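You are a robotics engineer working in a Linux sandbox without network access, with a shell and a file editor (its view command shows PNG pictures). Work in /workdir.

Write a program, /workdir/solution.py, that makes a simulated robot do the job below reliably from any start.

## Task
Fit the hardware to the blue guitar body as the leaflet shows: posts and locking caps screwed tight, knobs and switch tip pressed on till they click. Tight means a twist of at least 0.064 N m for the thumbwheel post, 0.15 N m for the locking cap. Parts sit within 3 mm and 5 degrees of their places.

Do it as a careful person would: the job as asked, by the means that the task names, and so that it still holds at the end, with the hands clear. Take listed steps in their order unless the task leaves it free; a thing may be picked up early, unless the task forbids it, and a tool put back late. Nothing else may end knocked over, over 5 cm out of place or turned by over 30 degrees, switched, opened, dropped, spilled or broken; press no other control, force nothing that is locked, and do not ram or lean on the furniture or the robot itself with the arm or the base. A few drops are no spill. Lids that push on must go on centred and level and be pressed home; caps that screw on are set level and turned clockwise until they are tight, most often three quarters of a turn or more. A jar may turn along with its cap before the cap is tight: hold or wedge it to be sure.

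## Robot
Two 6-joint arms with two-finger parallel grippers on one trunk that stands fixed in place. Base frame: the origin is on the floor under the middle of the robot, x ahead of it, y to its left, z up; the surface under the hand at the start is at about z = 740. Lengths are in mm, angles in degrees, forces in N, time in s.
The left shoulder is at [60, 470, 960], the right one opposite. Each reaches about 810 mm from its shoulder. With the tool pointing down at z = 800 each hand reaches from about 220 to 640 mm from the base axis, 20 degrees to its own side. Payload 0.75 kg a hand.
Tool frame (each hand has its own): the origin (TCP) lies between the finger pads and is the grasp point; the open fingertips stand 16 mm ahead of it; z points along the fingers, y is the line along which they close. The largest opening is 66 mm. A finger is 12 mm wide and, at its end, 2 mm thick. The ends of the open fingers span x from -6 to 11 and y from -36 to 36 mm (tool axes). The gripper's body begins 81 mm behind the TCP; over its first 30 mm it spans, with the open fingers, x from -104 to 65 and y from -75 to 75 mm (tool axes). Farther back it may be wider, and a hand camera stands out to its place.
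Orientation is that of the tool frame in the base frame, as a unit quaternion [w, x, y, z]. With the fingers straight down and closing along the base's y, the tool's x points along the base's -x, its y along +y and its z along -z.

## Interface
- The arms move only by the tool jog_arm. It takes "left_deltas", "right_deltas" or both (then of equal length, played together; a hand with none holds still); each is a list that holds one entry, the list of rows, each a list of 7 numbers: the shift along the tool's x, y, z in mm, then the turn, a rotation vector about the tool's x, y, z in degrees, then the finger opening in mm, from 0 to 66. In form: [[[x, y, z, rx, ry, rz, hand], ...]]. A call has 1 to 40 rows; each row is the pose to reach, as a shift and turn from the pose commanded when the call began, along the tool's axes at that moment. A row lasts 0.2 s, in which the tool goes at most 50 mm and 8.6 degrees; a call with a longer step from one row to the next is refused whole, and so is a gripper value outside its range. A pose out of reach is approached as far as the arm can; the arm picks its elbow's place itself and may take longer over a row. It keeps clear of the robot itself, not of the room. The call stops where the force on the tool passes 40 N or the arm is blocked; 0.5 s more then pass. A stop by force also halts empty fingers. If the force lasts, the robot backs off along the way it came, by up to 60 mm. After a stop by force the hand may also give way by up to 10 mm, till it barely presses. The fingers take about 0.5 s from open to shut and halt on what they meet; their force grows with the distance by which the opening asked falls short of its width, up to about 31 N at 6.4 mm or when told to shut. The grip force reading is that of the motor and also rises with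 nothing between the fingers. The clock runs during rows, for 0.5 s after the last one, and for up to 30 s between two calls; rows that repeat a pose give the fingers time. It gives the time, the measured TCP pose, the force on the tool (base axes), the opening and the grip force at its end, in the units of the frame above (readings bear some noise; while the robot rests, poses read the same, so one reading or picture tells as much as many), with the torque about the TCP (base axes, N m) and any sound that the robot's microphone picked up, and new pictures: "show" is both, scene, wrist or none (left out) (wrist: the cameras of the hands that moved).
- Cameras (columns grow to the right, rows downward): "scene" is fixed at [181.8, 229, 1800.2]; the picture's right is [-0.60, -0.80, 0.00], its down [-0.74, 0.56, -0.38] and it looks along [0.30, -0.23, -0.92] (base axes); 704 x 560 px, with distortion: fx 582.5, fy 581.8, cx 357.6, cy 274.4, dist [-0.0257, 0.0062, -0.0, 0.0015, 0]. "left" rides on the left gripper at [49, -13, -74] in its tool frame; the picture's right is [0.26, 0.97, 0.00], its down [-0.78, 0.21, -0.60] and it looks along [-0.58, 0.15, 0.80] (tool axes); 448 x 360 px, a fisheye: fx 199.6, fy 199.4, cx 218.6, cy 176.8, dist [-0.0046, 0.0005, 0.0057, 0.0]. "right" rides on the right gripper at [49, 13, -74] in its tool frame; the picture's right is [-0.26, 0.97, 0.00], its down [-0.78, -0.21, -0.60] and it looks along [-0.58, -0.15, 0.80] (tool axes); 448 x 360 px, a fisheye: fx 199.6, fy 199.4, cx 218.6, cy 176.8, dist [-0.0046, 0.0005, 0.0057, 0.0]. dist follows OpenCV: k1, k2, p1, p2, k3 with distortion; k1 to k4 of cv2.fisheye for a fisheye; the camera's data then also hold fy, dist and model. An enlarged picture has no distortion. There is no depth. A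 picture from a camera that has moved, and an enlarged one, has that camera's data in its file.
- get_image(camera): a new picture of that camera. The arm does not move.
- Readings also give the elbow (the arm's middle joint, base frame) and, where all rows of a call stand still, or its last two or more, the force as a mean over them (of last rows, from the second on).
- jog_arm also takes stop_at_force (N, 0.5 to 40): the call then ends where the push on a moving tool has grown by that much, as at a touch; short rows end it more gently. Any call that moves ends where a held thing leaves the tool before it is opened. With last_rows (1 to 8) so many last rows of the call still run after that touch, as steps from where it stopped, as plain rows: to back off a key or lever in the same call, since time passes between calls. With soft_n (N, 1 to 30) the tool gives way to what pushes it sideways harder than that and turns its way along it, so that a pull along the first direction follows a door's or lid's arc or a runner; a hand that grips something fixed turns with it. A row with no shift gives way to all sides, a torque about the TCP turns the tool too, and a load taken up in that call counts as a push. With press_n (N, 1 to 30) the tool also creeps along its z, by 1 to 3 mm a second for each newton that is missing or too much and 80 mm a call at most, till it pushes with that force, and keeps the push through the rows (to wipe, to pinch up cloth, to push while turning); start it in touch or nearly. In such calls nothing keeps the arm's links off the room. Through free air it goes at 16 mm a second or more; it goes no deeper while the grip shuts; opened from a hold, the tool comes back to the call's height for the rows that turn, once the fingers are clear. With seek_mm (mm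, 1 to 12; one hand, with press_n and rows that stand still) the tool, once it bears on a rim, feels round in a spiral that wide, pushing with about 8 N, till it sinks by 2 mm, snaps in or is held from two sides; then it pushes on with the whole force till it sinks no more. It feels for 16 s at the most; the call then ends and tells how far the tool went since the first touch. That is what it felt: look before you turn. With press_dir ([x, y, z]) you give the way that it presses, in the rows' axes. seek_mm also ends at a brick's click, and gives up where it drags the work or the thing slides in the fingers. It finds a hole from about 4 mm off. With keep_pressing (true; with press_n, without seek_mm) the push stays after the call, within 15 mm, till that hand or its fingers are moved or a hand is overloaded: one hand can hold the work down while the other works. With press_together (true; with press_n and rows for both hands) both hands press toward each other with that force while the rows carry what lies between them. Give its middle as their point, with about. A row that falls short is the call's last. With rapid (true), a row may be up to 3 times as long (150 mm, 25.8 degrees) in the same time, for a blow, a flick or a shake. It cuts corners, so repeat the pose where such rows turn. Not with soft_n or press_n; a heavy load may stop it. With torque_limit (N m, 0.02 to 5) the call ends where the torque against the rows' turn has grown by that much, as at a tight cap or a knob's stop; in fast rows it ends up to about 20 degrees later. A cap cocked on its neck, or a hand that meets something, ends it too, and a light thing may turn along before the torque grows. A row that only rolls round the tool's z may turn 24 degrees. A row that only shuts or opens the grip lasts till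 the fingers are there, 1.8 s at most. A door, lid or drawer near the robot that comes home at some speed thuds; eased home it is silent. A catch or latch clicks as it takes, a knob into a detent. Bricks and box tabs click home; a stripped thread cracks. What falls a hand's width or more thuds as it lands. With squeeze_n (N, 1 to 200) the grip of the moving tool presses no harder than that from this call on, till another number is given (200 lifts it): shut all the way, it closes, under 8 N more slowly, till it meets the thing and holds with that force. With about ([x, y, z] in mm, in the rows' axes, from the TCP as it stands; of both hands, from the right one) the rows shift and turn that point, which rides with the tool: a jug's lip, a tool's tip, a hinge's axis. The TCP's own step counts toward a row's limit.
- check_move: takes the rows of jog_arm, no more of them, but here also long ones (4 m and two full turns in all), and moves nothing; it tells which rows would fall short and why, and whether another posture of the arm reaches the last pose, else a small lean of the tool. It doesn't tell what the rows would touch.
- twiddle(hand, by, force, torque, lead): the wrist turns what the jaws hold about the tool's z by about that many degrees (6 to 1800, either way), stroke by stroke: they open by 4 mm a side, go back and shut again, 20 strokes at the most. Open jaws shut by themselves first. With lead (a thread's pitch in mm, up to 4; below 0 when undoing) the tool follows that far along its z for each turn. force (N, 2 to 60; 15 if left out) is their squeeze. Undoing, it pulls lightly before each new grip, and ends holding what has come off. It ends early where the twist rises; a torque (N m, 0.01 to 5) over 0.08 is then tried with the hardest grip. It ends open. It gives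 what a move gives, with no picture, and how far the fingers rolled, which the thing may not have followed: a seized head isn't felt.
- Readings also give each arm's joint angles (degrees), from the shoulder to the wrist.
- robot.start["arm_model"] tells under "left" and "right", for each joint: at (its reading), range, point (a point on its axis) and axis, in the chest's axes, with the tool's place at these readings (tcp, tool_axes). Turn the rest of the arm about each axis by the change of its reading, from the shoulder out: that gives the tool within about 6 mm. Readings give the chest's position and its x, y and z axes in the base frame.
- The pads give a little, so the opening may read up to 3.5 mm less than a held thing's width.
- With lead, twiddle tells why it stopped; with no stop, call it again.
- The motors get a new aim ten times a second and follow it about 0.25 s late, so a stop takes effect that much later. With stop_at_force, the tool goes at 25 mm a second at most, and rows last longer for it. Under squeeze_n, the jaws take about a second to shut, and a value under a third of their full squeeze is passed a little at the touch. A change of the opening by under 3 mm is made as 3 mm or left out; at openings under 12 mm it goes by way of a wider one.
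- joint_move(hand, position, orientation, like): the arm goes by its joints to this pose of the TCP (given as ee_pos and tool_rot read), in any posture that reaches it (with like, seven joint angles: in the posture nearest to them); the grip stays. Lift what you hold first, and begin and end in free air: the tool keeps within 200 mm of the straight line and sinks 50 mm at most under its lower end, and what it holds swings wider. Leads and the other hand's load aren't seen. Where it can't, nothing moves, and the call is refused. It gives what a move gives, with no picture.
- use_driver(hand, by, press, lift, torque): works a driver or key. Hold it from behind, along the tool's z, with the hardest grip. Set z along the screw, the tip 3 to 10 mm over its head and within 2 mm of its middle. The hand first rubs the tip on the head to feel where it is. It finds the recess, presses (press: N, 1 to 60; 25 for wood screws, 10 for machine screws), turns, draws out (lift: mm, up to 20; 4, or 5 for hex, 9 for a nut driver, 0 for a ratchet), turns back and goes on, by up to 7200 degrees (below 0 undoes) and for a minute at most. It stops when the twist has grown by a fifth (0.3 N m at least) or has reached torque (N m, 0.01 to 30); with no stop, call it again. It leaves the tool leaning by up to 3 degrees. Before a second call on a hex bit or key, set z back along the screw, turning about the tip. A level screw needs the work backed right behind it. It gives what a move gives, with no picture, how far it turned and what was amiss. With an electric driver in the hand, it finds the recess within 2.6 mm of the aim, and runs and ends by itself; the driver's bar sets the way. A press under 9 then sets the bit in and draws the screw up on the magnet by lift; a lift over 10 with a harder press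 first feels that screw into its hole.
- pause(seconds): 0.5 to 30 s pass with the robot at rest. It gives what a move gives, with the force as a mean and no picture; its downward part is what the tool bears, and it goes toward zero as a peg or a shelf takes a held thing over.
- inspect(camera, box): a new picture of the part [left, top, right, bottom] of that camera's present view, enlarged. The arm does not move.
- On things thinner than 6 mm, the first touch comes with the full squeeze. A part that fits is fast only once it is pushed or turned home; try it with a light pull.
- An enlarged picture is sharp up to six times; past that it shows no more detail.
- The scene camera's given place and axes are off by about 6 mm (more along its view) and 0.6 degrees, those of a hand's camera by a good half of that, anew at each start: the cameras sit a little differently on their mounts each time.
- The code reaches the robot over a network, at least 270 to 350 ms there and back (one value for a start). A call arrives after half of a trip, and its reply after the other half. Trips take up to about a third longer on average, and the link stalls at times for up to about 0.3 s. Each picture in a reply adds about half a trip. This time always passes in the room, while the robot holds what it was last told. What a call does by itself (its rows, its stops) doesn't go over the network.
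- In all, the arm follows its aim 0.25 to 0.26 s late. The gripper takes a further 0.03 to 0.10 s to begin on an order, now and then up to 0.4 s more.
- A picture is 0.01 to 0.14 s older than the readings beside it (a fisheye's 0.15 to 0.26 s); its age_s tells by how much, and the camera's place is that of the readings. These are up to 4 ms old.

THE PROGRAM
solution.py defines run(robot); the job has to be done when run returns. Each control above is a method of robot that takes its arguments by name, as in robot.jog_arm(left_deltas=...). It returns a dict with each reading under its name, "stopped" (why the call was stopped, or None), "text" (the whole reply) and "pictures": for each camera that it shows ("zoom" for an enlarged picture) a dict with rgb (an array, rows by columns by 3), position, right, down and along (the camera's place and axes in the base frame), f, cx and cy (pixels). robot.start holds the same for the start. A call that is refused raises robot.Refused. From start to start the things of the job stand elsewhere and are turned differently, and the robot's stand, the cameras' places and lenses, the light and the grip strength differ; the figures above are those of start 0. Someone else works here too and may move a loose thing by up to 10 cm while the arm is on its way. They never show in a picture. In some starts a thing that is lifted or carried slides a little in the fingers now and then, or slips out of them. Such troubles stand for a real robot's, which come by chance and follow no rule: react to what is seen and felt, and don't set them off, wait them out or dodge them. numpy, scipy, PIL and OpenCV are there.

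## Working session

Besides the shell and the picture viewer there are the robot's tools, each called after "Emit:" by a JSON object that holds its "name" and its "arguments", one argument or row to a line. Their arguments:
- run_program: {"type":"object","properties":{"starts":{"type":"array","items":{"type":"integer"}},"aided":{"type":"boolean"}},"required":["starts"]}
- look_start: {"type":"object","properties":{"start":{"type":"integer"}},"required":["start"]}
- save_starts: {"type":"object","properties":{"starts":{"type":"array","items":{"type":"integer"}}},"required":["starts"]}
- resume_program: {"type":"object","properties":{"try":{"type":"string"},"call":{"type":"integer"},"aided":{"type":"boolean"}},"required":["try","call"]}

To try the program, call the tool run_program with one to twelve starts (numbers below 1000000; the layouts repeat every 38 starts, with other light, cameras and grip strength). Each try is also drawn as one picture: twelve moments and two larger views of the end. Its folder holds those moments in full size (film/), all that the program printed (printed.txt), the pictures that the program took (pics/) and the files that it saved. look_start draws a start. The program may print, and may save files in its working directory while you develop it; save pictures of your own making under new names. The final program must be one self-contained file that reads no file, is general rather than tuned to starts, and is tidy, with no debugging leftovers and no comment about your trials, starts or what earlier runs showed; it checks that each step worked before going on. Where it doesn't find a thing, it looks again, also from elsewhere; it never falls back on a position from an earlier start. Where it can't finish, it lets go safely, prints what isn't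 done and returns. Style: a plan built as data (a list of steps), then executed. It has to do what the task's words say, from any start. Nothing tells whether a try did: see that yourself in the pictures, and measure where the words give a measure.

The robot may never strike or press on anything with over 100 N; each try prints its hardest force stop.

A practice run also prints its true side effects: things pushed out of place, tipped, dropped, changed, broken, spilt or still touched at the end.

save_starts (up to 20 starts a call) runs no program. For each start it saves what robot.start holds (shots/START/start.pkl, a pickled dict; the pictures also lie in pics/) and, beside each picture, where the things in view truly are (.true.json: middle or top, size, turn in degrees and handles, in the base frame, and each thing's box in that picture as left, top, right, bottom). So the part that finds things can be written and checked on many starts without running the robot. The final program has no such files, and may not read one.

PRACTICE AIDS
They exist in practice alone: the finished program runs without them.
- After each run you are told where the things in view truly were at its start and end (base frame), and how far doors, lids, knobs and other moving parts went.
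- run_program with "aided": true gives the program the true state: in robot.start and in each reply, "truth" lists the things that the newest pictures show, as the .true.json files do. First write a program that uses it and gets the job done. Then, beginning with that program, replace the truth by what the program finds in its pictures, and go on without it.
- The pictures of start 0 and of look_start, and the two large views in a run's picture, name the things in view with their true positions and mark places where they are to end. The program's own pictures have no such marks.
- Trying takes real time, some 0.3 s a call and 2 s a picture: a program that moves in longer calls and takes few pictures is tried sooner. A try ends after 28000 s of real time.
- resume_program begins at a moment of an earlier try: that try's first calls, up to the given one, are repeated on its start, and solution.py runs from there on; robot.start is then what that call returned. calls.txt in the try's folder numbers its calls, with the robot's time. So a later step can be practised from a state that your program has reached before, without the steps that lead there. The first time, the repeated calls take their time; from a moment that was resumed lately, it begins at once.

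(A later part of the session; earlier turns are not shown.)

```bash
cd /workdir && cat s/e_find.py
```

```text
# ------------------------------------------------------------- finding parts

# A part as it was seen. mated: whether it is on its place. studied: whether it was seen from two sides.
Found = namedtuple('Found', 'kind pose score mated studied', defaults=[False, False])
UNSEEN = 0.35       # what a hidden pixel counts for as any colour


def middle_of(part):
    return apply(part.pose, part.kind.middle)


def best_of(matches, default=None):
    return max(matches, key=lambda match: match.score, default=default)


def outline_in(view, points):
    """The outline of a convex solid in a picture, cut off behind the camera."""
    points = points[(points - view.eye) @ view.camera[:3, 2] > 5]
    return cv2.convexHull(np.clip(view.project(points), -1e4, 1e4).astype(np.int32)) if len(points) else None


def classify(view, known=()):
    """Give a view its colour classes, and mark the pixels where a loose part could show."""
    view.classes = colour_classes(view.rgb, view.tint)
    pixels = np.mgrid[:view.size[1]:4, :view.size[0]:4][::-1].reshape(2, -1).T + 1.5
    points = view.on_level(pixels, TABLE)
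    free = (abs(points[:, :2] - TABLE_TOP[:, :2].mean(axis=0)) < np.ptp(TABLE_TOP[:, :2], axis=0) / 2).all(axis=1)
    free[free] = view.shows(points[free], -5)
    on_body = np.array([BODY_AREA.at(view.on_level(pixels, z)) == 0 for z in np.linspace(MAT, 0, 6)])
    top = view.on_level(pixels, 0)
    free &= ~on_body.any(axis=0)
    free[on_body[-1]] = view.shows(top[on_body[-1]], -5) & (BODY_FACE.at(top[on_body[-1]]) == 0)
    view.free = cv2.resize(free.reshape(view.size[::-1] // 4).astype(np.uint8), tuple(view.size), interpolation=0)
    hide(view, known)


def single_out(view, kind, known):
    """Give a view its colour classes with only one kind's colours counting as a part's, wherever they show."""
    view.classes = colour_classes(view.rgb, view.tint)
    view.classes[..., PART] = view.classes[..., kind.colours].max(axis=2)
    view.free = np.ones(view.size[::-1], np.uint8)
    hide(view, [apply(place, solid) for shape, place, _ in view.screens for solid in shape.solids] + known)


def hide(view, solids, margin=2):
    """Mark the pixels that known solids explain."""
    for points in solids:
        outline = outline_in(view, points)
        if outline is not None:
            cv2.fillConvexPoly(view.free, outline, 0)
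            cv2.polylines(view.free, [outline], True, 0, int(2 * margin * scale_at(view, points.mean(axis=0))) + 1)


def scale_at(view, point):
    """Pixels to the millimetre."""
    sight = point - view.eye
    return view.focal[0] / (norm(sight) if view.fisheye else max(sight @ view.camera[:3, 2], norm(sight) / 3))


class Window:
    """A square of a view's colour classes around a point, as seen face on."""

    def __init__(self, view, centre, half, cell):
        self.eye, self.centre, self.cell, self.half = view.eye, centre, cell, int(half / cell) + 1
        self.ahead = unit(centre - view.eye)
        right = unit(np.cross(self.ahead, view.camera[:3, 1]))
        self.axes = np.array([right, np.cross(self.ahead, right)])
        where = view.project(self.points(self.half)).astype(np.float32)
        blur = max(cell * scale_at(view, centre) / 2, 0.3)
        free = cv2.remap(view.free.astype(np.float32), where, None, cv2.INTER_LINEAR)
        self.classes = [cv2.remap(cv2.GaussianBlur(layer, (0, 0), blur), where, None, cv2.INTER_LINEAR) * free
                        + UNSEEN * (1 - free) for layer in cv2.split(view.classes)]

    def points(self, half):
        return self.centre + np.mgrid[-half:half + 1, -half:half + 1][::-1].transpose(1, 2, 0) * self.cell @ self.axes

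    def scores(self, kind, place, half):
        """For each shift of a part, how well its colours show on it and no part shows around it.

        Where chrome mirrors the bench it looks like the bench, so it hardly counts there.
        """
        rays = unit(self.points(half) - self.eye)
        pieces, normals = kind.screen.cast(apply(inverse(place), self.eye), rays.reshape(-1, 3) @ place[:3, :3])
        normals = normals.reshape(rays.shape) @ place[:3, :3].T
        mirrored = rays[..., 2] - 2 * (rays * normals).sum(axis=2) * normals[..., 2] < 0.1
        paint = np.take([*kind.colours, -1], pieces).reshape(mirrored.shape)
        paint[(paint == -1) & (cv2.dilate((paint != -1).astype(np.uint8), np.ones((5, 5))) > 0)] = PART
        masks = {colour: (paint == colour) * np.where(mirrored & (colour == CHROME), 0.015, 1) for colour in (*kind.colours, PART)}
        areas = {colour: mask.sum() + 0.2 for colour, mask in masks.items()}
        total = sum(np.sqrt(areas[colour]) for colour in set(kind.colours))
        return sum(cv2.matchTemplate(self.classes[colour], masks[colour].astype(np.float32), cv2.TM_CCORR)
                   / (-area if colour == PART else np.sqrt(area) * total) for colour, area in areas.items())

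    def best(self, kind, place, half):
        """The best score of a part, and its pose for that, shifted on the level."""
        _, score, _, cells = cv2.minMaxLoc(self.scores(kind, place, half))
        shift = (np.array(cells) + half - self.half) * self.cell @ self.axes
        return score, pose(shift - self.ahead * shift[2] / self.ahead[2]) @ place


def colour_score(kind, place, view):
    """How well a view's colours bear out a part at this pose, from 0 to 1."""
    window = Window(view, apply(place, kind.middle), 1.2 * kind.radius, kind.radius / 24)
    return window.scores(kind, place, window.half)[0, 0]


def rated(kind, found, views, doubt=0):
    """A fitted part, scored by both its edges and its colours."""
    colours = np.mean([colour_score(kind, found.pose, view) for view in views])
    return Found(kind, found.pose, (found.score + colours) / 2 - doubt)


def reach_for(kind, place, view):
    """How many pixels off the edges of a roughly placed part may be."""
    return np.clip(0.15 * kind.radius * scale_at(view, place[:3, 3]), 3, 12)


def levels_under(kind, place):
    """The lowest and highest ground near a part, and the ground under its middle."""
    heights = GROUND.at(apply(place, kind.shape.points * [1.05, 1.05, 1]) + SCATTER[:, None])
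    return heights.min(), heights.max(), GROUND.at(apply(place, kind.middle))


def guesses(kind, view, pixel, reach):
    """The resting poses near a line of sight whose silhouettes match the colours best."""
    level = next((z for z in (0, MAT) if GROUND.at(view.on_level(pixel, z + kind.middle[2])) >= z), TABLE)
    centre = view.on_level(pixel, level + kind.middle[2])
    cell = kind.radius / (24 if kind.large else 14)
    half = int(kind.radius / cell) + 4
    window = Window(view, centre, (half + 1) * cell + reach, cell)
    results = []
    for rest in kind.rests:
        best = [window.best(kind, kind.resting(rest, heading, centre, level), half)
                for heading in kind.headings(rest, 6 if kind.large else 15)]
        results += [this for last, this, following in zip(best[-1:] + best, best, best[1:] + best[:1])
                    if this[0] >= max(last[0], following[0])]
    results.sort(key=lambda result: -result[0])
    return [place for score, place in results[:4] if score > max(0.2, results[0][0] - 0.25)]


def slid(place, view, rise):
    """A pose moved along the line of sight until it is higher by the rise."""
    sight = place[:3, 3] - view.eye
    return pose(sight * rise / sight[2]) @ place


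def rise_to_rest(kind, place, ground=GROUND):
    """How far a part has to rise so that it just touches the ground."""
    points = apply(place, kind.shape.points)
    return (ground.at(points) - points[:, 2]).max()


def tipped(kind, place):
    """The poses in which a part may lie that has tipped over a step near it."""
    middle, ring = apply(place, kind.middle), circle(kind.radius, 0)
    downhill = -unit(GROUND.at(middle + ring) @ ring)
    angles = [min(range(0, 50, 3), key=lambda angle: rise_to_rest(kind, moved_about(place, middle, np.r_[
        downhill * shift, np.cross(Z, downhill) * angle]))) for shift in (0, 4)]
    angles = {angles[0], angles[1] if abs(angles[1] - angles[0]) > 9 else angles[0]} - {0}
    return [moved_about(place, middle, np.r_[0, 0, 0, np.cross(Z, downhill) * angle]) for angle in angles]


def refine(kind, guess, views):
    """The part as it lies near a guessed resting pose: squarely on one level, or tipped at a step."""
    def result(found, level):
        points = apply(found.pose, kind.shape.points)
        sunk = (GROUND_CORE.at(points) > points[:, 2] + 4).any()
        return rated(kind, found, views, 0.02 * (not level) + 0.1 * sunk)

    reach = reach_for(kind, guess, views[0])
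    low, high, under = levels_under(kind, guess)
    results = []
    for level in {low, high, under}:
        start = slid(guess, views[0], level - apply(guess, kind.corners)[:, 2].min())
        if level in levels_under(kind, start):
            found = fit(views, kind.shape, start, [4, 4, 0.3, 0.3, 0.3, 10], reach)
            results.append(result(found, len(set(levels_under(kind, found.pose))) == 1 or lies_flat(kind, found.pose)))
    for start in tipped(kind, guess) if high > low else []:
        for spread in ([4, 4, 2, 8, 8, 10], [2, 2, 1, 4, 4, 5]):
            rise = np.clip(rise_to_rest(kind, start), *np.array([low, high]) - apply(start, kind.corners)[:, 2].min())
            start = (found := fit(views, kind.shape, slid(start, views[0], rise), spread, reach)).pose
        results.append(result(found, False))
    return best_of(results, Found(kind, guess, 0))


def lies_flat(kind, place):
    """Whether a part that overhangs a step is borne by the level under its middle."""
    level = apply(place, kind.corners)[:, 2].min()
    return (abs(GROUND.at(apply(place, kind.middle) + 2 * SCATTER) - level) < 1).all() and \
        levels_under(kind, place)[1] < level + 1


def search(kind, views, pixel, reach):
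    """The best match for a kind of part that rests on the ground around a pixel of the first view."""
    results = []
    for guess in guesses(kind, views[0], pixel, reach):
        others = [view for view in views[1:] if view.shows(apply(guess, kind.corners[::4])).mean() > 0.8]
        results.append(refine(kind, guess, views[:1] + others))
    return best_of(results, Found(kind, np.eye(4), 0))


def loose_guesses(kind, view, point, reach):
    """The best matches for a kind of part in any pose around a point, at a distance that is yet uncertain."""
    window, places = Window(view, point, 1.36 * kind.radius + reach, kind.radius / 14), []
    matches = sorted((window.best(kind, pose(point, rotation) @ pose(-kind.middle), 18) for rotation in kind.turns()),
                     key=lambda match: -match[0] - 0.03 * match[1][2, 2])
    for score, place in matches[:80]:
        if score > 0.25 and len(places) < 14 and all(
                norm(change_to(nearest_alike(kind, place, other), other) / np.repeat([kind.radius / 2, 30], 3)) > 1
                for other in places):
            places.append(place)
    results = []
    for place in places:
        for stretch in (2, 1):
            found = fit([view], kind.shape, place, [4, 4, kind.radius / 8, 12, 12, 12], stretch * reach_for(kind, place, view))
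            place = found.pose
        results.append(rated(kind, found, [view]))
    return sorted(results, key=lambda found: -found.score)[:5]


def cross_checked(guess, first, second):
    """A guess from one view, at the distance at which another view bears it out."""
    kind, middle = guess.kind, middle_of(guess)
    _, other = Window(second, middle, 1.36 * kind.radius + 18, kind.radius / 14).best(kind, guess.pose, 18)
    sights = np.array([middle - first.eye, second.eye - apply(other, kind.middle)]).T
    place = pose(sights[:, 0] * (np.linalg.lstsq(sights, second.eye - first.eye, rcond=None)[0][0] - 1)) @ guess.pose
    place = fit([first, second], kind.shape, place, [3, 3, 3, 8, 8, 8], reach_for(kind, place, first)).pose
    singles = [rated(kind, fit([view], kind.shape, place, [1, 1, 1, 2, 2, 2], 2 * scale_at(view, middle)), [view])
               for view in (first, second)]
    scores = [single.score for single in singles]
    doubt = 0.02 * (1 - place[2, 2]) + 0.2 * (rise_to_rest(kind, place, GROUND_CORE) > 18)
    return Found(kind, place, (min(scores) + np.mean(scores)) / 2 - doubt, studied=True)


def patches(view):
    """The unexplained coloured patches of a view: their middle pixels, sizes, main colours and wholeness."""
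    strong = ((view.classes[..., PART] > 0.55) & (view.free > 0)).astype(np.uint8)
    count, labels, boxes, _ = cv2.connectedComponentsWithStats(cv2.morphologyEx(strong, cv2.MORPH_CLOSE, np.ones((5, 5))))
    cut = set(labels[cv2.erode(view.free, np.ones((5, 5)), borderValue=0) == 0])
    for label in range(1, count):
        left, top, width, height, area = boxes[label]
        pixel = np.array([left + width / 2, top + height / 2])
        scale = scale_at(view, view.on_level(pixel, MAT))
        if area > max(14 * scale ** 2, 10):
            yield pixel, max(width, height) / scale, view.classes[labels == label].mean(axis=0), label not in cut


def match_patch(kind, views, pixel, size, colours):
    """The best match for a kind of part in a patch, if that is large enough and has its colour."""
    if size < 0.7 * kind.radius or colours[list(kind.colours)].max() < 0.4 * colours[PART]:
        return Found(kind, np.eye(4), 0)
    return search(kind, views, pixel, max(size - kind.radius, kind.radius) / 2)


def find_parts(views, large):
    """The large or the small parts that explain the first view's patches. They are then marked as explained."""
    view, parts = views[0], []
    for pixel, size, colours, whole in sorted(patches(view), key=lambda patch: -patch[1]):
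        for _ in range(3):
            best = best_of(match_patch(kind, views, pixel, size, colours) for kind in KINDS if kind.large == large)
            if best.score < 0.45:
                break
            points = apply(best.pose, best.kind.shape.points)
            if view.shows(points).mean() < (0.6 if large and best.score > 0.6 else 0.85) or \
                    view.sample(view.free, points).mean() < 0.5:
                break
            parts.append(best)
            for other in views:
                hide(other, [apply(best.pose, piece) for piece in best.kind.pieces])
            if size < 2.6 * best.kind.radius:
                break
    return parts
```

```bash
cd /workdir && cat s/f_kinematics.py s/g_hand.py
```

```text
# ---------------------------------------------------------------- kinematics

SIDES = {'left': -1, 'right': 1}
JOINT_AXES = np.array([Z, Y, Y, Z, Y, Z])
LINKS = np.array([[0, 0, 0], [59.55, 0, 300], [0, 0, 300], [0, 0, 0], [0, 0, 0], [0, 0, 199.74]])
JOINT_RANGE = np.array([[-150, -95, 20, -160, 12, -168], [150, 66, 168, 160, 120, 168]])
LONGEST_SPAN = 592
MOUNTS = {'left': pose((48.63, -12.85, -73.8), turn((-31.18, -23.96, 72.45))),
          'right': pose((48.63, 12.85, -73.8), turn((-25.72, -33.37, 100.82)))}


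def chain(joints):
    """The joints' axes and origins and the tool's pose, seen from the shoulder."""
    rotation, place, axes, origins = np.eye(3), np.zeros(3), [], []
    for angle, axis, link in zip(joints, JOINT_AXES, LINKS):
        axes.append(rotation @ axis)
        origins.append(place)
        rotation = rotation @ turn(axis * angle)
        place = place + rotation @ link
    return np.array(axes), np.array(origins), pose(place, rotation)


def forward(joints):
    return chain(joints)[2]


def span_of(tools):
    """How far the wrist is from the shoulder."""
    return norm(tools[..., :3, 3] - LINKS[5, 2] * tools[..., :3, 2], axis=-1)


def backward(tools):
    """The joint angles for tool poses seen from the shoulder; NaN beyond the arm's reach."""
    wrist = tools[..., :3, 3] - LINKS[5, 2] * tools[..., :3, 2]
    upper, lower, span = norm(LINKS[1]), norm(LINKS[2]), span_of(tools)
    span = np.where((span > 10) & (span < upper + lower), span, np.nan)
    crank = np.arctan2(LINKS[1, 0], LINKS[1, 2])
    waist = np.arctan2(wrist[..., 1], wrist[..., 0])
    shoulder = np.arccos(wrist[..., 2] / span) - np.arccos((upper ** 2 + span ** 2 - lower ** 2) / (2 * upper * span))
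    elbow = np.arccos((span ** 2 - upper ** 2 - lower ** 2) / (2 * upper * lower))
    cos, sin, cos_pitch, sin_pitch = np.cos(waist), np.sin(waist), np.cos(shoulder + elbow), np.sin(shoulder + elbow)
    forearm = np.stack([cos * cos_pitch, sin * cos_pitch, -sin_pitch, -sin, cos, 0 * cos,
                        cos * sin_pitch, sin * sin_pitch, cos_pitch], axis=-1).reshape(*cos.shape, 3, 3)
    rest = np.moveaxis(forearm @ tools[..., :3, :3], (-2, -1), (0, 1))
    return np.degrees(np.stack([waist, shoulder - crank, elbow + crank, np.arctan2(rest[1, 2], rest[0, 2]),
                                np.arccos(rest[2, 2].clip(-1, 1)), np.arctan2(rest[2, 1], -rest[2, 0])], axis=-1))


def jacobian(joints):
    """The tool's shift and turn for one degree of each joint."""
    axes, origins, tool = chain(joints)
    return np.vstack([np.radians(np.cross(axes, tool[:3, 3] - origins)).T, axes.T])


def weight_on(joints):
    """Gravity's torque about each joint, roughly in N m."""
    axes, origins, tool = chain(joints)
    centres = np.array([0.65 * origins[2], (origins[2] + origins[3]) / 2, apply(tool, (-15, 0, -110))])
    carried = np.array([[1, 1, 1], [1, 1, 1], [0, 1, 1], [0, 0, 1], [0, 0, 1], [0, 0, 1]])
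    levers = carried @ centres - carried.sum(axis=1, keepdims=True) * origins
    return (axes[:, 1] * levers[:, 0] - axes[:, 0] * levers[:, 1]) / 100


class Calibration:
    """Where a hand and its camera truly are, as learnt from pictures of known shapes."""

    SHIFT, OFFSET, FLEX, MOUNT = slice(0, 3), slice(3, 9), slice(9, 15), slice(15, 21)
    SPREAD = np.r_[70, 70, 4, 2, 0.7, 0.8, 3, 3, 3, 1e-3, 0.05, 0.1, 0.3, 0.3, 0.3, 3.5, 3.5, 4, 0.3, 0.3, 0.3]
    PLAY = np.r_[0.35, 0.35, 0.35, 0.1, 0.1, 0.1]

    def __init__(self, side, shoulder):
        self.side, self.nominal = side, shoulder
        self.errors, self.sightings = np.zeros(len(self.SPREAD)), []
        self.covariance = np.diag(self.SPREAD ** 2)

    @property
    def shoulder(self):
        return pose(self.errors[self.SHIFT]) @ self.nominal

    @property
    def mount(self):
        return moved(MOUNTS[self.side], self.errors[self.MOUNT])

    def bend(self, joints):
        return self.errors[self.OFFSET] + self.errors[self.FLEX] * weight_on(joints)

    def tool(self, joints):
        return self.shoulder @ forward(joints + self.bend(joints))

    def camera(self, joints):
        return self.tool(joints) @ self.mount

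    def joints(self, tool):
        """The joint readings at which the tool truly has this pose."""
        true = backward(inverse(self.shoulder) @ tool)
        return true if np.isnan(true[0]) else true - self.bend(true - self.errors[self.OFFSET])

    def strain(self, tools):
        """The rough joint readings for many tool poses, and how awkward each pose is; infinite out of reach."""
        tools = inverse(self.shoulder) @ tools
        joints, span = backward(tools) - self.errors[self.OFFSET], span_of(tools)
        room = np.minimum(joints - JOINT_RANGE[0], JOINT_RANGE[1] - joints).min(axis=-1)
        return joints, np.where((room > 0) & (span < LONGEST_SPAN), ramp(span, 560, 600) ** 2 + ramp(room, 15, 0), np.inf)

    def note(self, joints, seen, information):
        """Add a shape's pose as the camera saw it: the body's, or with no joints the fingers'."""
        self.sightings.append((joints, seen, information))

    def misfits(self, errors):
        self.errors = errors
        rows = [errors / self.SPREAD]
        for joints, seen, information in self.sightings:
            camera = self.mount if joints is None else self.camera(joints)
            rows.append(information @ change_to(np.eye(4), camera @ seen))
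        return np.concatenate(rows)

    def solve(self):
        result = least_squares(self.misfits, self.errors, x_scale=self.SPREAD, loss='soft_l1', f_scale=2, max_nfev=12)
        self.errors, self.covariance = result.x, np.linalg.inv(result.jac.T @ result.jac)

    def weigh(self, found, eye, play):
        """The weights for a fit's misfit, allowing for the play of the arm."""
        covariance = np.linalg.inv(found.information / 4 + np.eye(6) * 1e-4) + spread_about(pose(eye), np.eye(4), play)
        return np.linalg.cholesky(np.linalg.inv(covariance)).T



# ---------------------------------------------------------------------- hands

PINCH = np.array([3.4, 0.5, 14.75])        # the middle between the fingertips, in the tool's frame
FINGER_SECTIONS = np.array([(16, -1.8, 8.5, 0, 2), (-9, -9.2, 17.2, 1.7, 12.8), (-34, -19, 24.5, 3, 22),
                            (-75, -30, 30, 3, 45)])      # z, then the spans in x and y
FINGER = np.array([(x, y, z - 16 + PINCH[2]) for z in (16, 13, 10, 6, 1, -4, -10, -17, -25, -34, -50, -70)
                   for section in [[np.interp(-z, -FINGER_SECTIONS[:, 0], side) for side in FINGER_SECTIONS.T]]
                   for x in np.linspace(*section[1:3], 3 if z > 8 else 5) for y in section[3:]])
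HOUSING = np.array([(x, y, z) for x in (-42, -6, 30) for y in range(-75, 76, 25) for z in (-72, -103)]
                   + [(x, y, z) for x, z in ((-70, -100), (-100, -92), (-118, -118), (-76, -140)) for y in (-21, 0, 21)]
                   + [(x, y, z) for x, z in ((47, -67), (63, -80), (60, -105)) for y in (-26, -9, 9, 26)]
                   + [(x, y, z) for x in (-35, 35) for y in (-42, 42) for z in (-140, -185, -230)], float)


def finger_points(opening):
    """Points on both fingers, in the tool's frame."""
    return np.vstack([(FINGER + Y * opening / 2) * [1, side, 1] + Y * PINCH[1] for side in (1, -1)])


def gripper_shape(opening):
    points = finger_points(opening).reshape(2, -1, 3)
    return Shape([*points, block(45, 90, -110, -75, (-10, 0))], spacing=50)


def fingertips(opening):
    """The ends of the fingers as their camera sees them."""
    end = np.array([(-1.8, 0, 0), (8.5, 0, 0), (-1.3, 2, 0), (8, 2, 0),
                    (-9.2, 1.7, -25), (17.2, 1.7, -25), (-9.2, 12.8, -25), (13, 12.8, -25)]) + Y * opening / 2
    shape = Shape([end * [1, side, 1] + PINCH * [0, 1, 1] for side in (1, -1)], spacing=1.5)
    shape.sharp &= shape.points[:, 2] > PINCH[2] - 24.5
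    return shape


def pointing(heading, lean):
    """A tool's turn: fingers down and their camera toward the heading's back, then leaned toward the heading."""
    return turn(Z * heading) @ turn(Y * (180 - lean))


def paced(waypoints, speed=1.0):
    """Joint angles a row apart along straight joint moves through the waypoints, eased in and out."""
    dense = np.vstack([waypoints[:1]] + [np.linspace(a, b, int(abs(b - a).max() / 3) + 2)[1:]
                                         for a, b in zip(waypoints, waypoints[1:])])
    tools = [forward(joints) for joints in dense]
    steps = [max(norm(change[:3]) / 42, norm(change[3:]) / 7.5, 1e-6) for change in map(change_to, tools[1:], tools)]
    progress = np.r_[0, np.cumsum(steps)] / speed
    count = int(progress[-1] + min(2.2, 0.9 + 3 * np.sqrt(progress[-1])))
    pace = np.minimum(np.minimum(np.arange(count) + 1, np.arange(count, 0, -1)), 2.5) if count else np.ones(1)
    return np.array([np.interp(np.cumsum(pace) / pace.sum() * progress[-1], progress, angles) for angles in dense.T]).T


class Hand:
    """One arm with its gripper and camera. It leads each joint by that joint's sag and friction."""

    HOME = pose((250, 0, 60), pointing(0, 0))
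    STIFFNESS = np.radians([110, 265, 250, 65, 100, 30])     # N m for a degree

    def __init__(self, robot, side):
        sign = SIDES[side]
        self.robot, self.side, self.fold = robot, side, np.array([sign, 1, 1, sign, 1, sign])
        self.base = np.array([60, -470 * sign, 960])
        self.model = Calibration(side, pose(self.base - (490, -70, 793)))
        self.lead = np.array([[0, 0, -0.1, 0, -0.1, 0], [0.1, 0.8, 0.38, 0.16, 0.16, 0.16]]).T     # sag, friction
        self.doubt = np.array([np.diag([0.2, 0.3 * friction]) ** 2 for friction in self.lead[:, 1]])
        self.opening, self.hold, self.clicked = 66.0, None, False
        self.tint, self.lens_shifts = 0.0, []
        self.lens = View(robot.start['pictures'][side], np.eye(4))
        self.read(robot.start)
        self.aim = None

    def read(self, reply):
        """Take in a reply's readings. The joint angles are rounded, so the tool's pose refines them."""
        self.reply = reply
        joints = np.array(reply[f'{self.side}_joint angles'])[[0, 1, 3, 4, 5, 6]] * self.fold
        tool = pose(reply[f'{self.side}_ee_pos'] - self.base,
                    Rotation.from_quat(np.roll(reply[f'{self.side}_tool_rot'], -1)).as_matrix())
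        self.joints = joints + np.linalg.lstsq(np.vstack([jacobian(joints), 1.4 * np.eye(6)]),
                                               np.r_[change_to(tool, forward(joints)), np.zeros(6)], rcond=None)[0]
        self.width = reply[f'{self.side}_grip_width']
        self.clicked |= 'snap' in reply['text'] or 'click' in reply['text']
        if self.side in reply.get('pictures', {}):
            read_camera = self.camera_in(reply['pictures'][self.side]) @ inverse(MOUNTS[self.side])
            self.lens_shifts.append(read_camera[:3, 3] - forward(self.joints)[:3, 3])

    @property
    def tool(self):
        return self.model.tool(self.joints)

    def camera_in(self, picture):
        u, _, vt = np.linalg.svd(np.array([picture['right'], picture['down'], picture['along']]).T)
        return pose(picture['position'] - self.base, u @ vt)

    def view_of(self, picture, screens):
        """A view from this hand's camera; the picture's data also tell where the arm was."""
        read_tool = pose(-np.median(self.lens_shifts, axis=0)) @ self.camera_in(picture) @ inverse(MOUNTS[self.side])
        self.joints = backward(read_tool)
        fingers = gripper_shape(self.width), self.tool, 0.5 if self.opening < self.width else 2
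        view = View(picture, self.model.camera(self.joints), [fingers, *screens], self.tint)
        view.joints, view.tool = self.joints, self.tool
        return view

    def zoom(self, points, screens=(), detail=4):
        """An enlarged view that takes in the points, with at most so many pixels to the millimetre."""
        self.lens.camera = self.model.camera(self.joints)
        pixels = self.lens.project(points)
        half = np.clip(np.ptp(pixels, axis=0).max() / 2, 30, 150)
        middle = np.clip((pixels.min(axis=0) + pixels.max(axis=0)) / 2, half, self.lens.size - half)
        box = [int(round(value)) for value in (*(middle - half), *(middle + half))]
        picture = self.robot.inspect(camera=self.side, box=box)['pictures']['zoom']
        depth = max(apply(inverse(self.lens.camera), points)[:, 2].mean(), 60)
        return self.view_of(shrunk(picture, detail * depth / picture['f']), screens)

    def resume(self):
        """Tell the arm its pose outright, since rows count from the pose that it was last told."""
        self.aim = self.joints + self.offset(self.joints, 0)
        tool = forward(self.aim)
        with contextlib.suppress(self.robot.Refused):
            self.read(self.robot.joint_move(
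                hand=self.side, position=(tool[:3, 3] + self.base).tolist(),
                orientation=np.roll(Rotation.from_matrix(tool[:3, :3]).as_quat(), 1).tolist()))

    def offset(self, joints, sense):
        """How far the aim has to lead the joints while they move in the given senses."""
        return self.lead[:, 0] - Y[[0, 1, 0, 0, 0, 0]] * 0.15 * (weight_on(joints)[1] - 6.5) + sense * self.lead[:, 1]

    def send(self, aims, opening=None, **options):
        """Give the motors a row for each aim. Tells whether the rows ran to their end."""
        self.opening = self.opening if opening is None else float(np.clip(opening, 0, 66))
        tools = [forward(self.aim)]
        for last, aim in zip([self.aim, *aims], aims):
            change = change_to(forward(aim), tools[-1])
            count = int(max(norm(change[:3]) / 48, norm(change[3:]) / 8.3)) + 1
            tools += [forward(between) for between in np.linspace(last, aim, count + 1)[1:]]
        for first in range(0, len(tools) - 1, 40):
            steps = inverse(tools[first]) @ np.array(tools[first + 1:first + 41])
            rows = [[*step[:3, 3].tolist(), *turn_of(step).tolist(), self.opening] for step in steps]
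            extra = {name: value for name, value in options.items() if name != 'show' or first + 41 >= len(tools)}
            try:
                self.read(self.robot.jog_arm(**{f'{self.side}_deltas': [rows]}, **extra))
            except self.robot.Refused as refusal:
                self.aim = None
                raise Trouble(f'a move was refused ({refusal})') from refusal
            if stopped := self.reply['stopped']:
                break
        self.aim = aims[-1]
        if stopped:
            self.resume()
        if self.hold and self.width < self.hold.width - 3:
            self.hold = None
            raise Trouble('it slipped out of the fingers')
        return not stopped

    def move(self, *waypoints, speed=1.0, free=True, grip=None, **options):
        """Go through joint waypoints, after a grip if one is given. Tells whether the arm got there.

        What a move in free air falls short by teaches the lead.
        """
        if self.aim is None:
            self.resume()
        start, goal = self.joints, waypoints[-1]
        aims, marks, sense = [], start, np.zeros(6)
        if grip is not None:
            aims, options['opening'] = [self.aim], grip
        for joints in paced(np.array([start, *waypoints]), speed):
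            moving = abs(joints - marks) > 0.02
            sense, marks = np.where(moving, np.sign(joints - marks), sense), np.where(moving, joints, marks)
            aims.append(joints + self.offset(joints, sense))
        if not self.send(aims + aims[-1:] * 2 + [goal + self.offset(goal, 0)], **options):
            return False
        if free and abs(goal - self.joints).max() > 4:
            self.resume()
            return False
        if free:
            self.learn(goal - self.joints, sense, goal - start)
        return True

    def learn(self, shortfall, sense, travel):
        for joint in np.flatnonzero(sense):
            doubt, part = self.doubt[joint], np.array([1, sense[joint]])
            doubt += np.diag([0.02 + 0.002 * abs(travel[joint]), 0.003 + 0.0005 * abs(travel[joint])]) ** 2
            gain = doubt @ part / (part @ doubt @ part + 0.06 ** 2)
            self.lead[joint] += gain * np.clip(shortfall[joint], -0.6, 0.6)
            doubt -= np.outer(gain, part @ doubt)

    def grip(self, opening, **options):
        """Open or shut the fingers where they are."""
        return self.send([self.aim], opening, **options)

    def line_to(self, tool, step=12):
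        """The joint waypoints of a straight move."""
        start = self.tool
        change = change_to(tool, start)
        count = int(norm(change[:3]) / step) + 1
        return [self.within_reach(moved(start, change * (k + 1) / count)) for k in range(count)]

    def within_reach(self, tool):
        """The joints for a tool pose, drawn in toward the shoulder if the arm is too short for it."""
        for _ in range(100):
            if span_of(inverse(self.model.shoulder) @ tool) < LONGEST_SPAN + 6:
                break
            tool = pose(2 * unit(self.model.shoulder[:3, 3] - apply(tool, -LINKS[5])) * [1, 1, 0]) @ tool
        return self.model.joints(tool)

    def rates(self, point):
        """How a point of the tool's frame shifts, and the tool turns, for a degree of each joint."""
        rates = jacobian(self.joints + self.model.bend(self.joints))
        rates[:3] += np.radians(np.cross(rates[3:].T, self.tool[:3, :3] @ point)).T
        return rates

    def dip(self, point):
        """The way that a point of the tool's frame goes for each millimetre that the shoulder alone lowers it."""
        way = self.rates(point)[:3, 1]
        return way / -way[2]

    def settle(self, tool, point=PINCH, within=(0.8, 0.8, 1.5), tries=4):
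        """Bring a point of the tool's frame to where it is at a tool pose, moving as few of the big joints as may be.

        within: the tolerances across the way that the shoulder lowers the point, along it, and in the heading.
        """
        across, along, heading = within
        weights = np.diag(1 / np.array([across, across, along, 1.5, 1.5, heading]))
        weights[:2, 2] = self.dip(point)[:2] / across
        for attempt in range(tries + 1):
            error = weights @ np.r_[apply(tool, point) - apply(self.tool, point), change_to(tool, self.tool)[3:]]
            if (abs(error) < 1).all() or attempt == tries:
                return (abs(error) < 2).all()
            rates = weights @ self.rates(point)
            for joints in ([3, 4, 5], [1, 3, 4, 5], [0, 3, 4, 5], [0, 1, 3, 4, 5], list(range(6))):
                step = np.zeros(6)
                step[joints] = np.linalg.lstsq(rates[:, joints], error, rcond=None)[0]
                if (abs(error - rates @ step) < 0.7).all():
                    break
            self.move(self.joints + step)

    def sink(self, depth, point):
        """Lower a point of the tool's frame by the shoulder alone, so that no other joint slips."""
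        return self.move(self.joints + Y[[0, 1, 0, 0, 0, 0]] * depth / -self.rates(point)[2, 1], free=False)

    def push(self, forces, point, joints):
        """Lean on the joints' springs, from these angles, so that a point of the tool's frame pushes straight down."""
        bends = np.degrees(self.rates(point)[2] / -1000) / self.STIFFNESS
        rest = joints + self.offset(joints, np.clip(bends * 200, -1, 1))
        return self.send([rest + bends * force for force in forces])

    def bear_down(self, forces, point, travel):
        """Push straight down harder and harder, until there is a click or the point gives way too far."""
        start, force, joints = self.tool, 3, self.joints
        for harder in forces:
            if not self.push([*np.linspace(force, harder, 4), harder, harder], point, joints):
                return
            force, way = harder, apply(self.tool, point) - apply(start, point)
            joints = self.within_reach(raised(start, way[2]))
            if self.clicked or norm(way[:2]) > 4 or -way[2] > travel:
                break
        self.push(np.linspace(force, 0, 4), point, joints)
```

```bash
cd /workdir && cat s/h_bench.py s/i_plan.py
```

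```text
class Bench:
    """What is known of the things on the bench."""

    def __init__(self):
        self.loose, self.fitted = [], []
        self.leaflet, self.leaflet_width = pose((190, 0, 0)), 1.8
        self.platform = -240

    def screens(self, without=None):
        """What may hide the body's landmarks from a camera."""
        return [(part.kind.screen, part.pose, 1) for part in self.fitted if part.kind.shape is not without]

    def note(self, parts):
        """Add loose parts, in place of those that were thought to lie there."""
        def displaces(part, other):
            if 0.5 < other.kind.radius / part.kind.radius < 2:
                return norm(middle_of(other) - middle_of(part)) < 7
            back = inverse(part.pose)
            return other.kind.radius < part.kind.radius and part.kind.screen.hides(
                apply(back, [middle_of(other)]), apply(back, middle_of(other) - 99 * Z), 1)[0]

        for part in parts:
            self.loose = [other for other in self.loose if not displaces(part, other)] + [part]

    def mate(self, part=None):
        """Note the one part that is on its place but not yet fitted, or that there is none."""
        self.loose = [other for other in self.loose if not other.mated] + [part] * (part is not None)
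        return part

    def of_kind(self, kind):
        return [part for part in self.loose if part.kind is kind]

    def forget(self, part):
        self.loose = [other for other in self.loose if other is not part]

    def solids(self, without=None):
        return FITTINGS + [apply(part.pose, piece) for part in self.loose + self.fitted if part is not without
                           for piece in part.kind.pieces]

    def obstacles(self, without=None):
        relief = Relief(GROUND.heights)
        for solid in self.solids(without):
            relief.add(solid)
        for back in range(-4, 145, 4):
            half = 212 * self.leaflet_width + 6
            relief.add(apply(self.leaflet, oblong(90, half, TABLE + 1.8 * (back + 8), (back + 90, 0))))
        relief.add(oblong(200, 700, 45, (self.platform - 200, 0)))
        return Obstacles(relief)


class Obstacles:
    """Tells how much room a gripper has."""

    def __init__(self, relief):
        self.relief, self.near, self.wary, self.wide = relief, *(relief.widened(margin) for margin in (1, 3, 9))

    def clearance(self, relief, tools, points):
        points = np.swapaxes(tools[..., :3, :3].astype(np.float32) @ points.T.astype(np.float32)
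                             + tools[..., :3, 3:].astype(np.float32), -1, -2)
        return (points[..., 2] - relief.at(points)).min(axis=-1)

    def tightness(self, tools, opening):
        """How tight it is around the gripper at each pose; infinite if it touches something."""
        fingers = finger_points(opening)
        least = np.minimum(self.clearance(self.near, tools, fingers), self.clearance(self.wide, tools, HOUSING) - 3)
        costs = 0.6 * ramp(least, 2, 0.4) + (self.clearance(self.wary, tools, fingers) < 0) + (least < 0.4) * (6 - 2 * least)
        return np.where(least > -1.5, costs, np.inf)

    def headroom(self, tools, opening, load=np.zeros((0, 3))):
        """How high the gripper and its load are over everything near them."""
        return self.clearance(self.wide, tools, np.vstack([finger_points(opening)[::2], HOUSING, load]))

    def in_sight(self, eyes, point):
        """Whether nothing rises into the lines from a point to the eyes."""
        lines = point + unit(eyes - point)[..., None, :] * np.geomspace(22, 250, 24)[:, None]
        return (lines[..., 2] > self.wary.at(lines)).all(axis=-1)


# ------------------------------------------------------------------ planning

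Grasps = namedtuple('Grasps', 'tools widths costs')          # tool poses in the part's frame
Transfer = namedtuple('Transfer', 'hand grasp width opening source target final')
GAP = 3.0            # between a part and each open finger
SET_DOWN_COST = 4.0
SKEWS = list(itertools.product((0, 10, -10, 20, -20, 30, -30), (0, 8, -8, 16, -16)))


@functools.cache
def grasps_of(kind):
    """Every way to pinch a part, with a cost that grows as the pads cover less of it."""
    tools, widths, costs = [], [], []
    for axis, width, half, low, high, offset in kind.grips:
        up = X if axis[2] else Z
        along, middle = np.cross(axis, up), axis * offset + up * (low + high) / 2
        face = np.array([a * along + z * up for a in np.arange(-half, half + 0.1) if abs(a) < 12
                         for z in np.arange(low + 0.25, high, 0.5)])
        covers = []
        for lean, side in itertools.product(np.arange(0, 360, 7.5), (1, -1)):
            ahead = turn(axis * lean) @ -up
            rotation = np.c_[np.cross(side * axis, ahead), side * axis, ahead]
            for depth, shift in itertools.product((-3, -1.5, 0, 1.5, 3, 5), (-2, 0, 2)):
                tips = middle + depth * ahead + shift * rotation[:, 0]
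                across, behind = abs((tips - face) @ rotation[:, 0]), (tips - face) @ ahead
                cover = (ramp(behind, 0.3, 2.5) * ramp(behind, 14, 6) * ramp(across, 6.5, 3)).sum()
                tools.append(pose(tips - rotation @ PINCH, rotation))
                covers.append(cover * (1 - 0.03 * abs(shift)))
        widths += [width] * len(covers)
        shares = np.array(covers) / max(covers)
        costs += [*np.where(shares > 0.3, 2 * (1 - shares) + (offset != 0) + 2 * axis[2], np.inf)]
    good = np.isfinite(costs)
    return Grasps(np.array(tools)[good], np.array(widths)[good], np.array(costs)[good])


def alike(kind, place):
    """The poses in which a part lies just as it does in this one."""
    if kind.round and abs(place[2, 2]) > np.cos(np.radians(35)):
        return [place @ pose(rotation=turn(Z * angle)) for angle in range(0, 360, 15)]
    if kind.round:
        side = unit(np.cross(Z, place[:3, 2]))
        place = pose(place[:3, 3], np.c_[np.cross(side, place[:3, 2]), side, place[:3, 2]])
    return [place, place @ pose(rotation=turn(Z * 180))]


def nearest_alike(kind, place, other):
    """Of the poses in which a part looks the same, the one nearest to another."""
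    relative = place[:3, :3].T @ other[:3, :3]
    angle = np.degrees(np.arctan2(relative[1, 0] - relative[0, 1], relative[0, 0] + relative[1, 1]))
    return place @ pose(rotation=turn(Z * (angle if kind.round else 180 * round(angle / 180))))


class Station:
    """A place where a part lies or could be put, and what each hand's grasps cost there.

    skews: turns by which the fingers may meet the part askew; it gives way as they shut.
    watched: whether the hand's camera needs a good view of it.
    slack: how much farther than usual the tool may lean.
    """

    def __init__(self, kind, place, hands, grasps, toll=0.0, skews=((0, 0),), watched=False, slack=0):
        middle = apply(place, kind.middle)
        self.places = np.array([pose(middle, turn(Z * yaw) @ turn(other[:3, 0] * roll)) @ pose(-middle) @ other
                                for other in alike(kind, place) for yaw, roll in skews])
        self.grasps, self.checked, self.gap = grasps, False, GAP + 6 * (len(skews) > 1)
        tools = self.places[:, None] @ grasps.tools
        lean = np.degrees(np.arccos(np.clip(-tools[..., 2, 2], -1, 1)))
        self.usable = (lean < 60 + slack) & (abs(tools[..., 2, 1]) < 0.5 + slack / 100)
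        self.tools = tools[self.usable]
        self.costs = np.full((len(hands), *lean.shape), np.inf)
        for costs, hand in zip(self.costs, hands):
            joints, strain = hand.model.strain(self.tools)
            twist = np.nan_to_num(abs(joints[:, [3, 5]])).sum(axis=1)
            slant = np.degrees(np.arccos(unit((self.tools @ hand.model.mount)[:, :3, 3] - place[:3, 3])[:, 2]))
            costs[self.usable] = (toll + strain + (lean[self.usable] / 60) ** 2 + twist / 600
                                  + 0.3 * ramp(slant, 45, 80) + 1.4 * watched * ramp(slant, 25, 80))
        self.costs += np.resize(np.abs(skews) @ [1 / 15, 1 / 6], len(self.places))[:, None]

    def check(self, obstacles):
        """Add what the surroundings cost. This is slow, so it is done only for promising stations."""
        widths = np.broadcast_to(self.grasps.widths, self.usable.shape)[self.usable]
        reached, added = np.isfinite(self.costs[:, self.usable]).any(axis=0), np.zeros(len(widths))
        for width in set(widths):
            chosen = np.flatnonzero(reached & (widths == width))
            for batch in np.array_split(chosen, len(chosen) // 1000 + 1):
                added[batch] = obstacles.tightness(self.tools[batch], min(width + 2 * self.gap, 66))
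        self.costs[:, self.usable] += added
        self.checked = True
        return self

    def best_place(self, hand_number=0, grasp_number=0):
        return self.places[self.costs[hand_number, :, grasp_number].argmin()]


def resting_stations(kind, obstacles, hands, grasps):
    """Roomy places to set a part down, on the mat or the body: handy ones for each hand, and some for all."""
    grid = np.mgrid[-170:170:8, -430:430:8].reshape(2, -1).T
    stations = []
    for level, toll in ((MAT, 0), (0, 1.5)):
        room = Relief(cv2.distanceTransform((abs(obstacles.relief.heights - level) < 0.01).astype(np.uint8), cv2.DIST_L2, 3))
        points = grid[room.at(grid) > 10]
        ranges = np.array([norm(points - hand.model.shoulder[:2, 3], axis=1) for hand in hands])
        for rest in kind.steady_rests:
            for heading in kind.headings(rest, 30):
                outline = apply(kind.resting(rest, heading, np.zeros(2), 0), kind.shape.points[::7])[:, :2]
                spare = room.at(points[:, None] + outline).min(axis=1)
                for reach in [*abs(ranges - 420)] * (level == MAT) + [ranges.max(axis=0)] * 2:
                    costs = np.where(spare > 5, reach / 50 + 4 * ramp(spare, 45, 5), np.inf)
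                    if np.isfinite(costs).any():
                        best = costs.argmin()
                        stations.append(Station(kind, kind.resting(rest, heading, points[best], level), hands, grasps,
                                                toll / 2 + ramp(spare[best], 30, 5)))
                        spare[norm(points - points[best], axis=1) < 50] = 0
    return stations


def cheapest_route(stations):
    """The stations on the cheapest way from the first to the second, and the first leg's hand and grasp."""
    costs = np.array([(station.costs.min(axis=1) + station.grasps.costs / 2).ravel() for station in stations])
    remaining, following = np.full(len(stations), np.inf), np.ones(len(stations), int)
    remaining[1] = 0
    for _ in range(5):
        onward = costs + remaining[:, None]
        onward[0] = np.inf
        totals = costs + onward.min(axis=0)
        choices = totals.argmin(axis=1)
        remaining, following = totals.min(axis=1) + SET_DOWN_COST, onward.argmin(axis=0)[choices]
        remaining[1] = 0
    if not np.isfinite(remaining[0]):
        return [], None
    route = [following[0]]
    while route[-1] != 1 and len(route) < 6:
        route.append(following[route[-1]])
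    return [stations[index] for index in route], divmod(choices[0], len(stations[0].grasps.costs))


def plan(part, goal, hands, obstacles):
    """The first of the cheapest run of transfers that takes a part to its goal, by way of set-downs if need be."""
    kind, grasps = part.kind, grasps_of(part.kind)
    source = Station(kind, part.pose, hands, grasps).check(obstacles)
    if np.isinf(source.costs.min()):
        source = Station(kind, part.pose, hands, grasps, skews=SKEWS).check(obstacles)
    target = Station(kind, goal, hands, grasps, watched=True).check(obstacles)
    stations = [source, target]
    direct = source.costs.min(axis=1) + target.costs.min(axis=1) + grasps.costs
    if direct.min() > source.costs.min() + target.costs.min() + SET_DOWN_COST:
        stations += resting_stations(kind, obstacles, hands, grasps)
    route, leg = cheapest_route(stations)
    while unchecked := [station for station in route if not station.checked]:
        for station in unchecked:
            station.check(obstacles)
        route, leg = cheapest_route(stations)
    if not route:
        raise Trouble(f'no grasp takes the {kind.name} to its place')
    width = grasps.widths[leg[1]]
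    return Transfer(hands[leg[0]], grasps.tools[leg[1]], width, min(width + 2 * source.gap, 66),
                    source.best_place(*leg), route[0].best_place(*leg), route[0] is target)


def best_stroke(kind, place, hands, obstacles):
    """A hand, and the tool poses along which it turns a round part clockwise about its axis the farthest."""
    _, width, _, low, high, _ = kind.grips[0]
    leans = np.arange(-45, 46, 5)
    grasps = np.array([pose((4 * sine, 0, low + (high - low) / 4 + 5 * abs(sine)), pointing(0, lean)) @ pose(-PINCH)
                       for lean, sine in zip(leans, np.sin(np.radians(leans)))])
    tools = place @ np.array([pose(rotation=turn(-Z * angle)) for angle in range(0, 360, 5)]) @ grasps[:, None]
    roomy, choices = obstacles.tightness(tools, width + 2 * GAP) < 6, []
    for hand in hands:
        joints, strain = hand.model.strain(tools)
        onward = roomy & np.isfinite(strain) & (abs(np.roll(joints, -1, axis=1) - joints) < 20).all(axis=2)
        lengths = np.zeros(onward.shape, int)
        for _ in range(37):
            lengths = onward * (1 + np.roll(lengths, -1, axis=1))
        scores = np.log(lengths + 0.1) - (leans[:, None] / 55) ** 2
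        grasp, first = np.unravel_index(scores.argmax(), scores.shape)
        choices.append((scores.max(), hand, np.roll(tools[grasp], -first, axis=0)[:lengths[grasp, first]]))
    _, hand, stroke = max(choices, key=lambda choice: choice[0])
    if len(stroke) < 5:
        raise Trouble('no hand can turn it')
    return hand, stroke


def best_press(point, hands, obstacles, idle):
    """A hand, and the most upright tool pose at which its shut fingertips rest on a point."""
    tools, choices = np.tile(np.eye(4), (len(STANCES), 1, 1)), []
    edges = PINCH - X * 20 * STANCES[:, 2, :1].clip(-0.2, 0.2)
    tools[:, :3, :3], tools[:, :3, 3] = STANCES, point - np.einsum('nij,nj->ni', STANCES, edges)
    costs = obstacles.tightness(tools, 0) + 30 * (1 + STANCES[:, 2, 2])
    for hand in hands:
        joints, strain = hand.model.strain(tools)
        totals = costs + strain + (hand in idle) + np.nan_to_num(abs(joints - hand.joints)).max(axis=1) / 120
        choices.append((totals.min(), len(choices), hand, tools[totals.argmin()]))
    cost, _, hand, tool = min(choices)
    if np.isinf(cost):
        raise Trouble('no hand can press on it')
    return hand, tool
```

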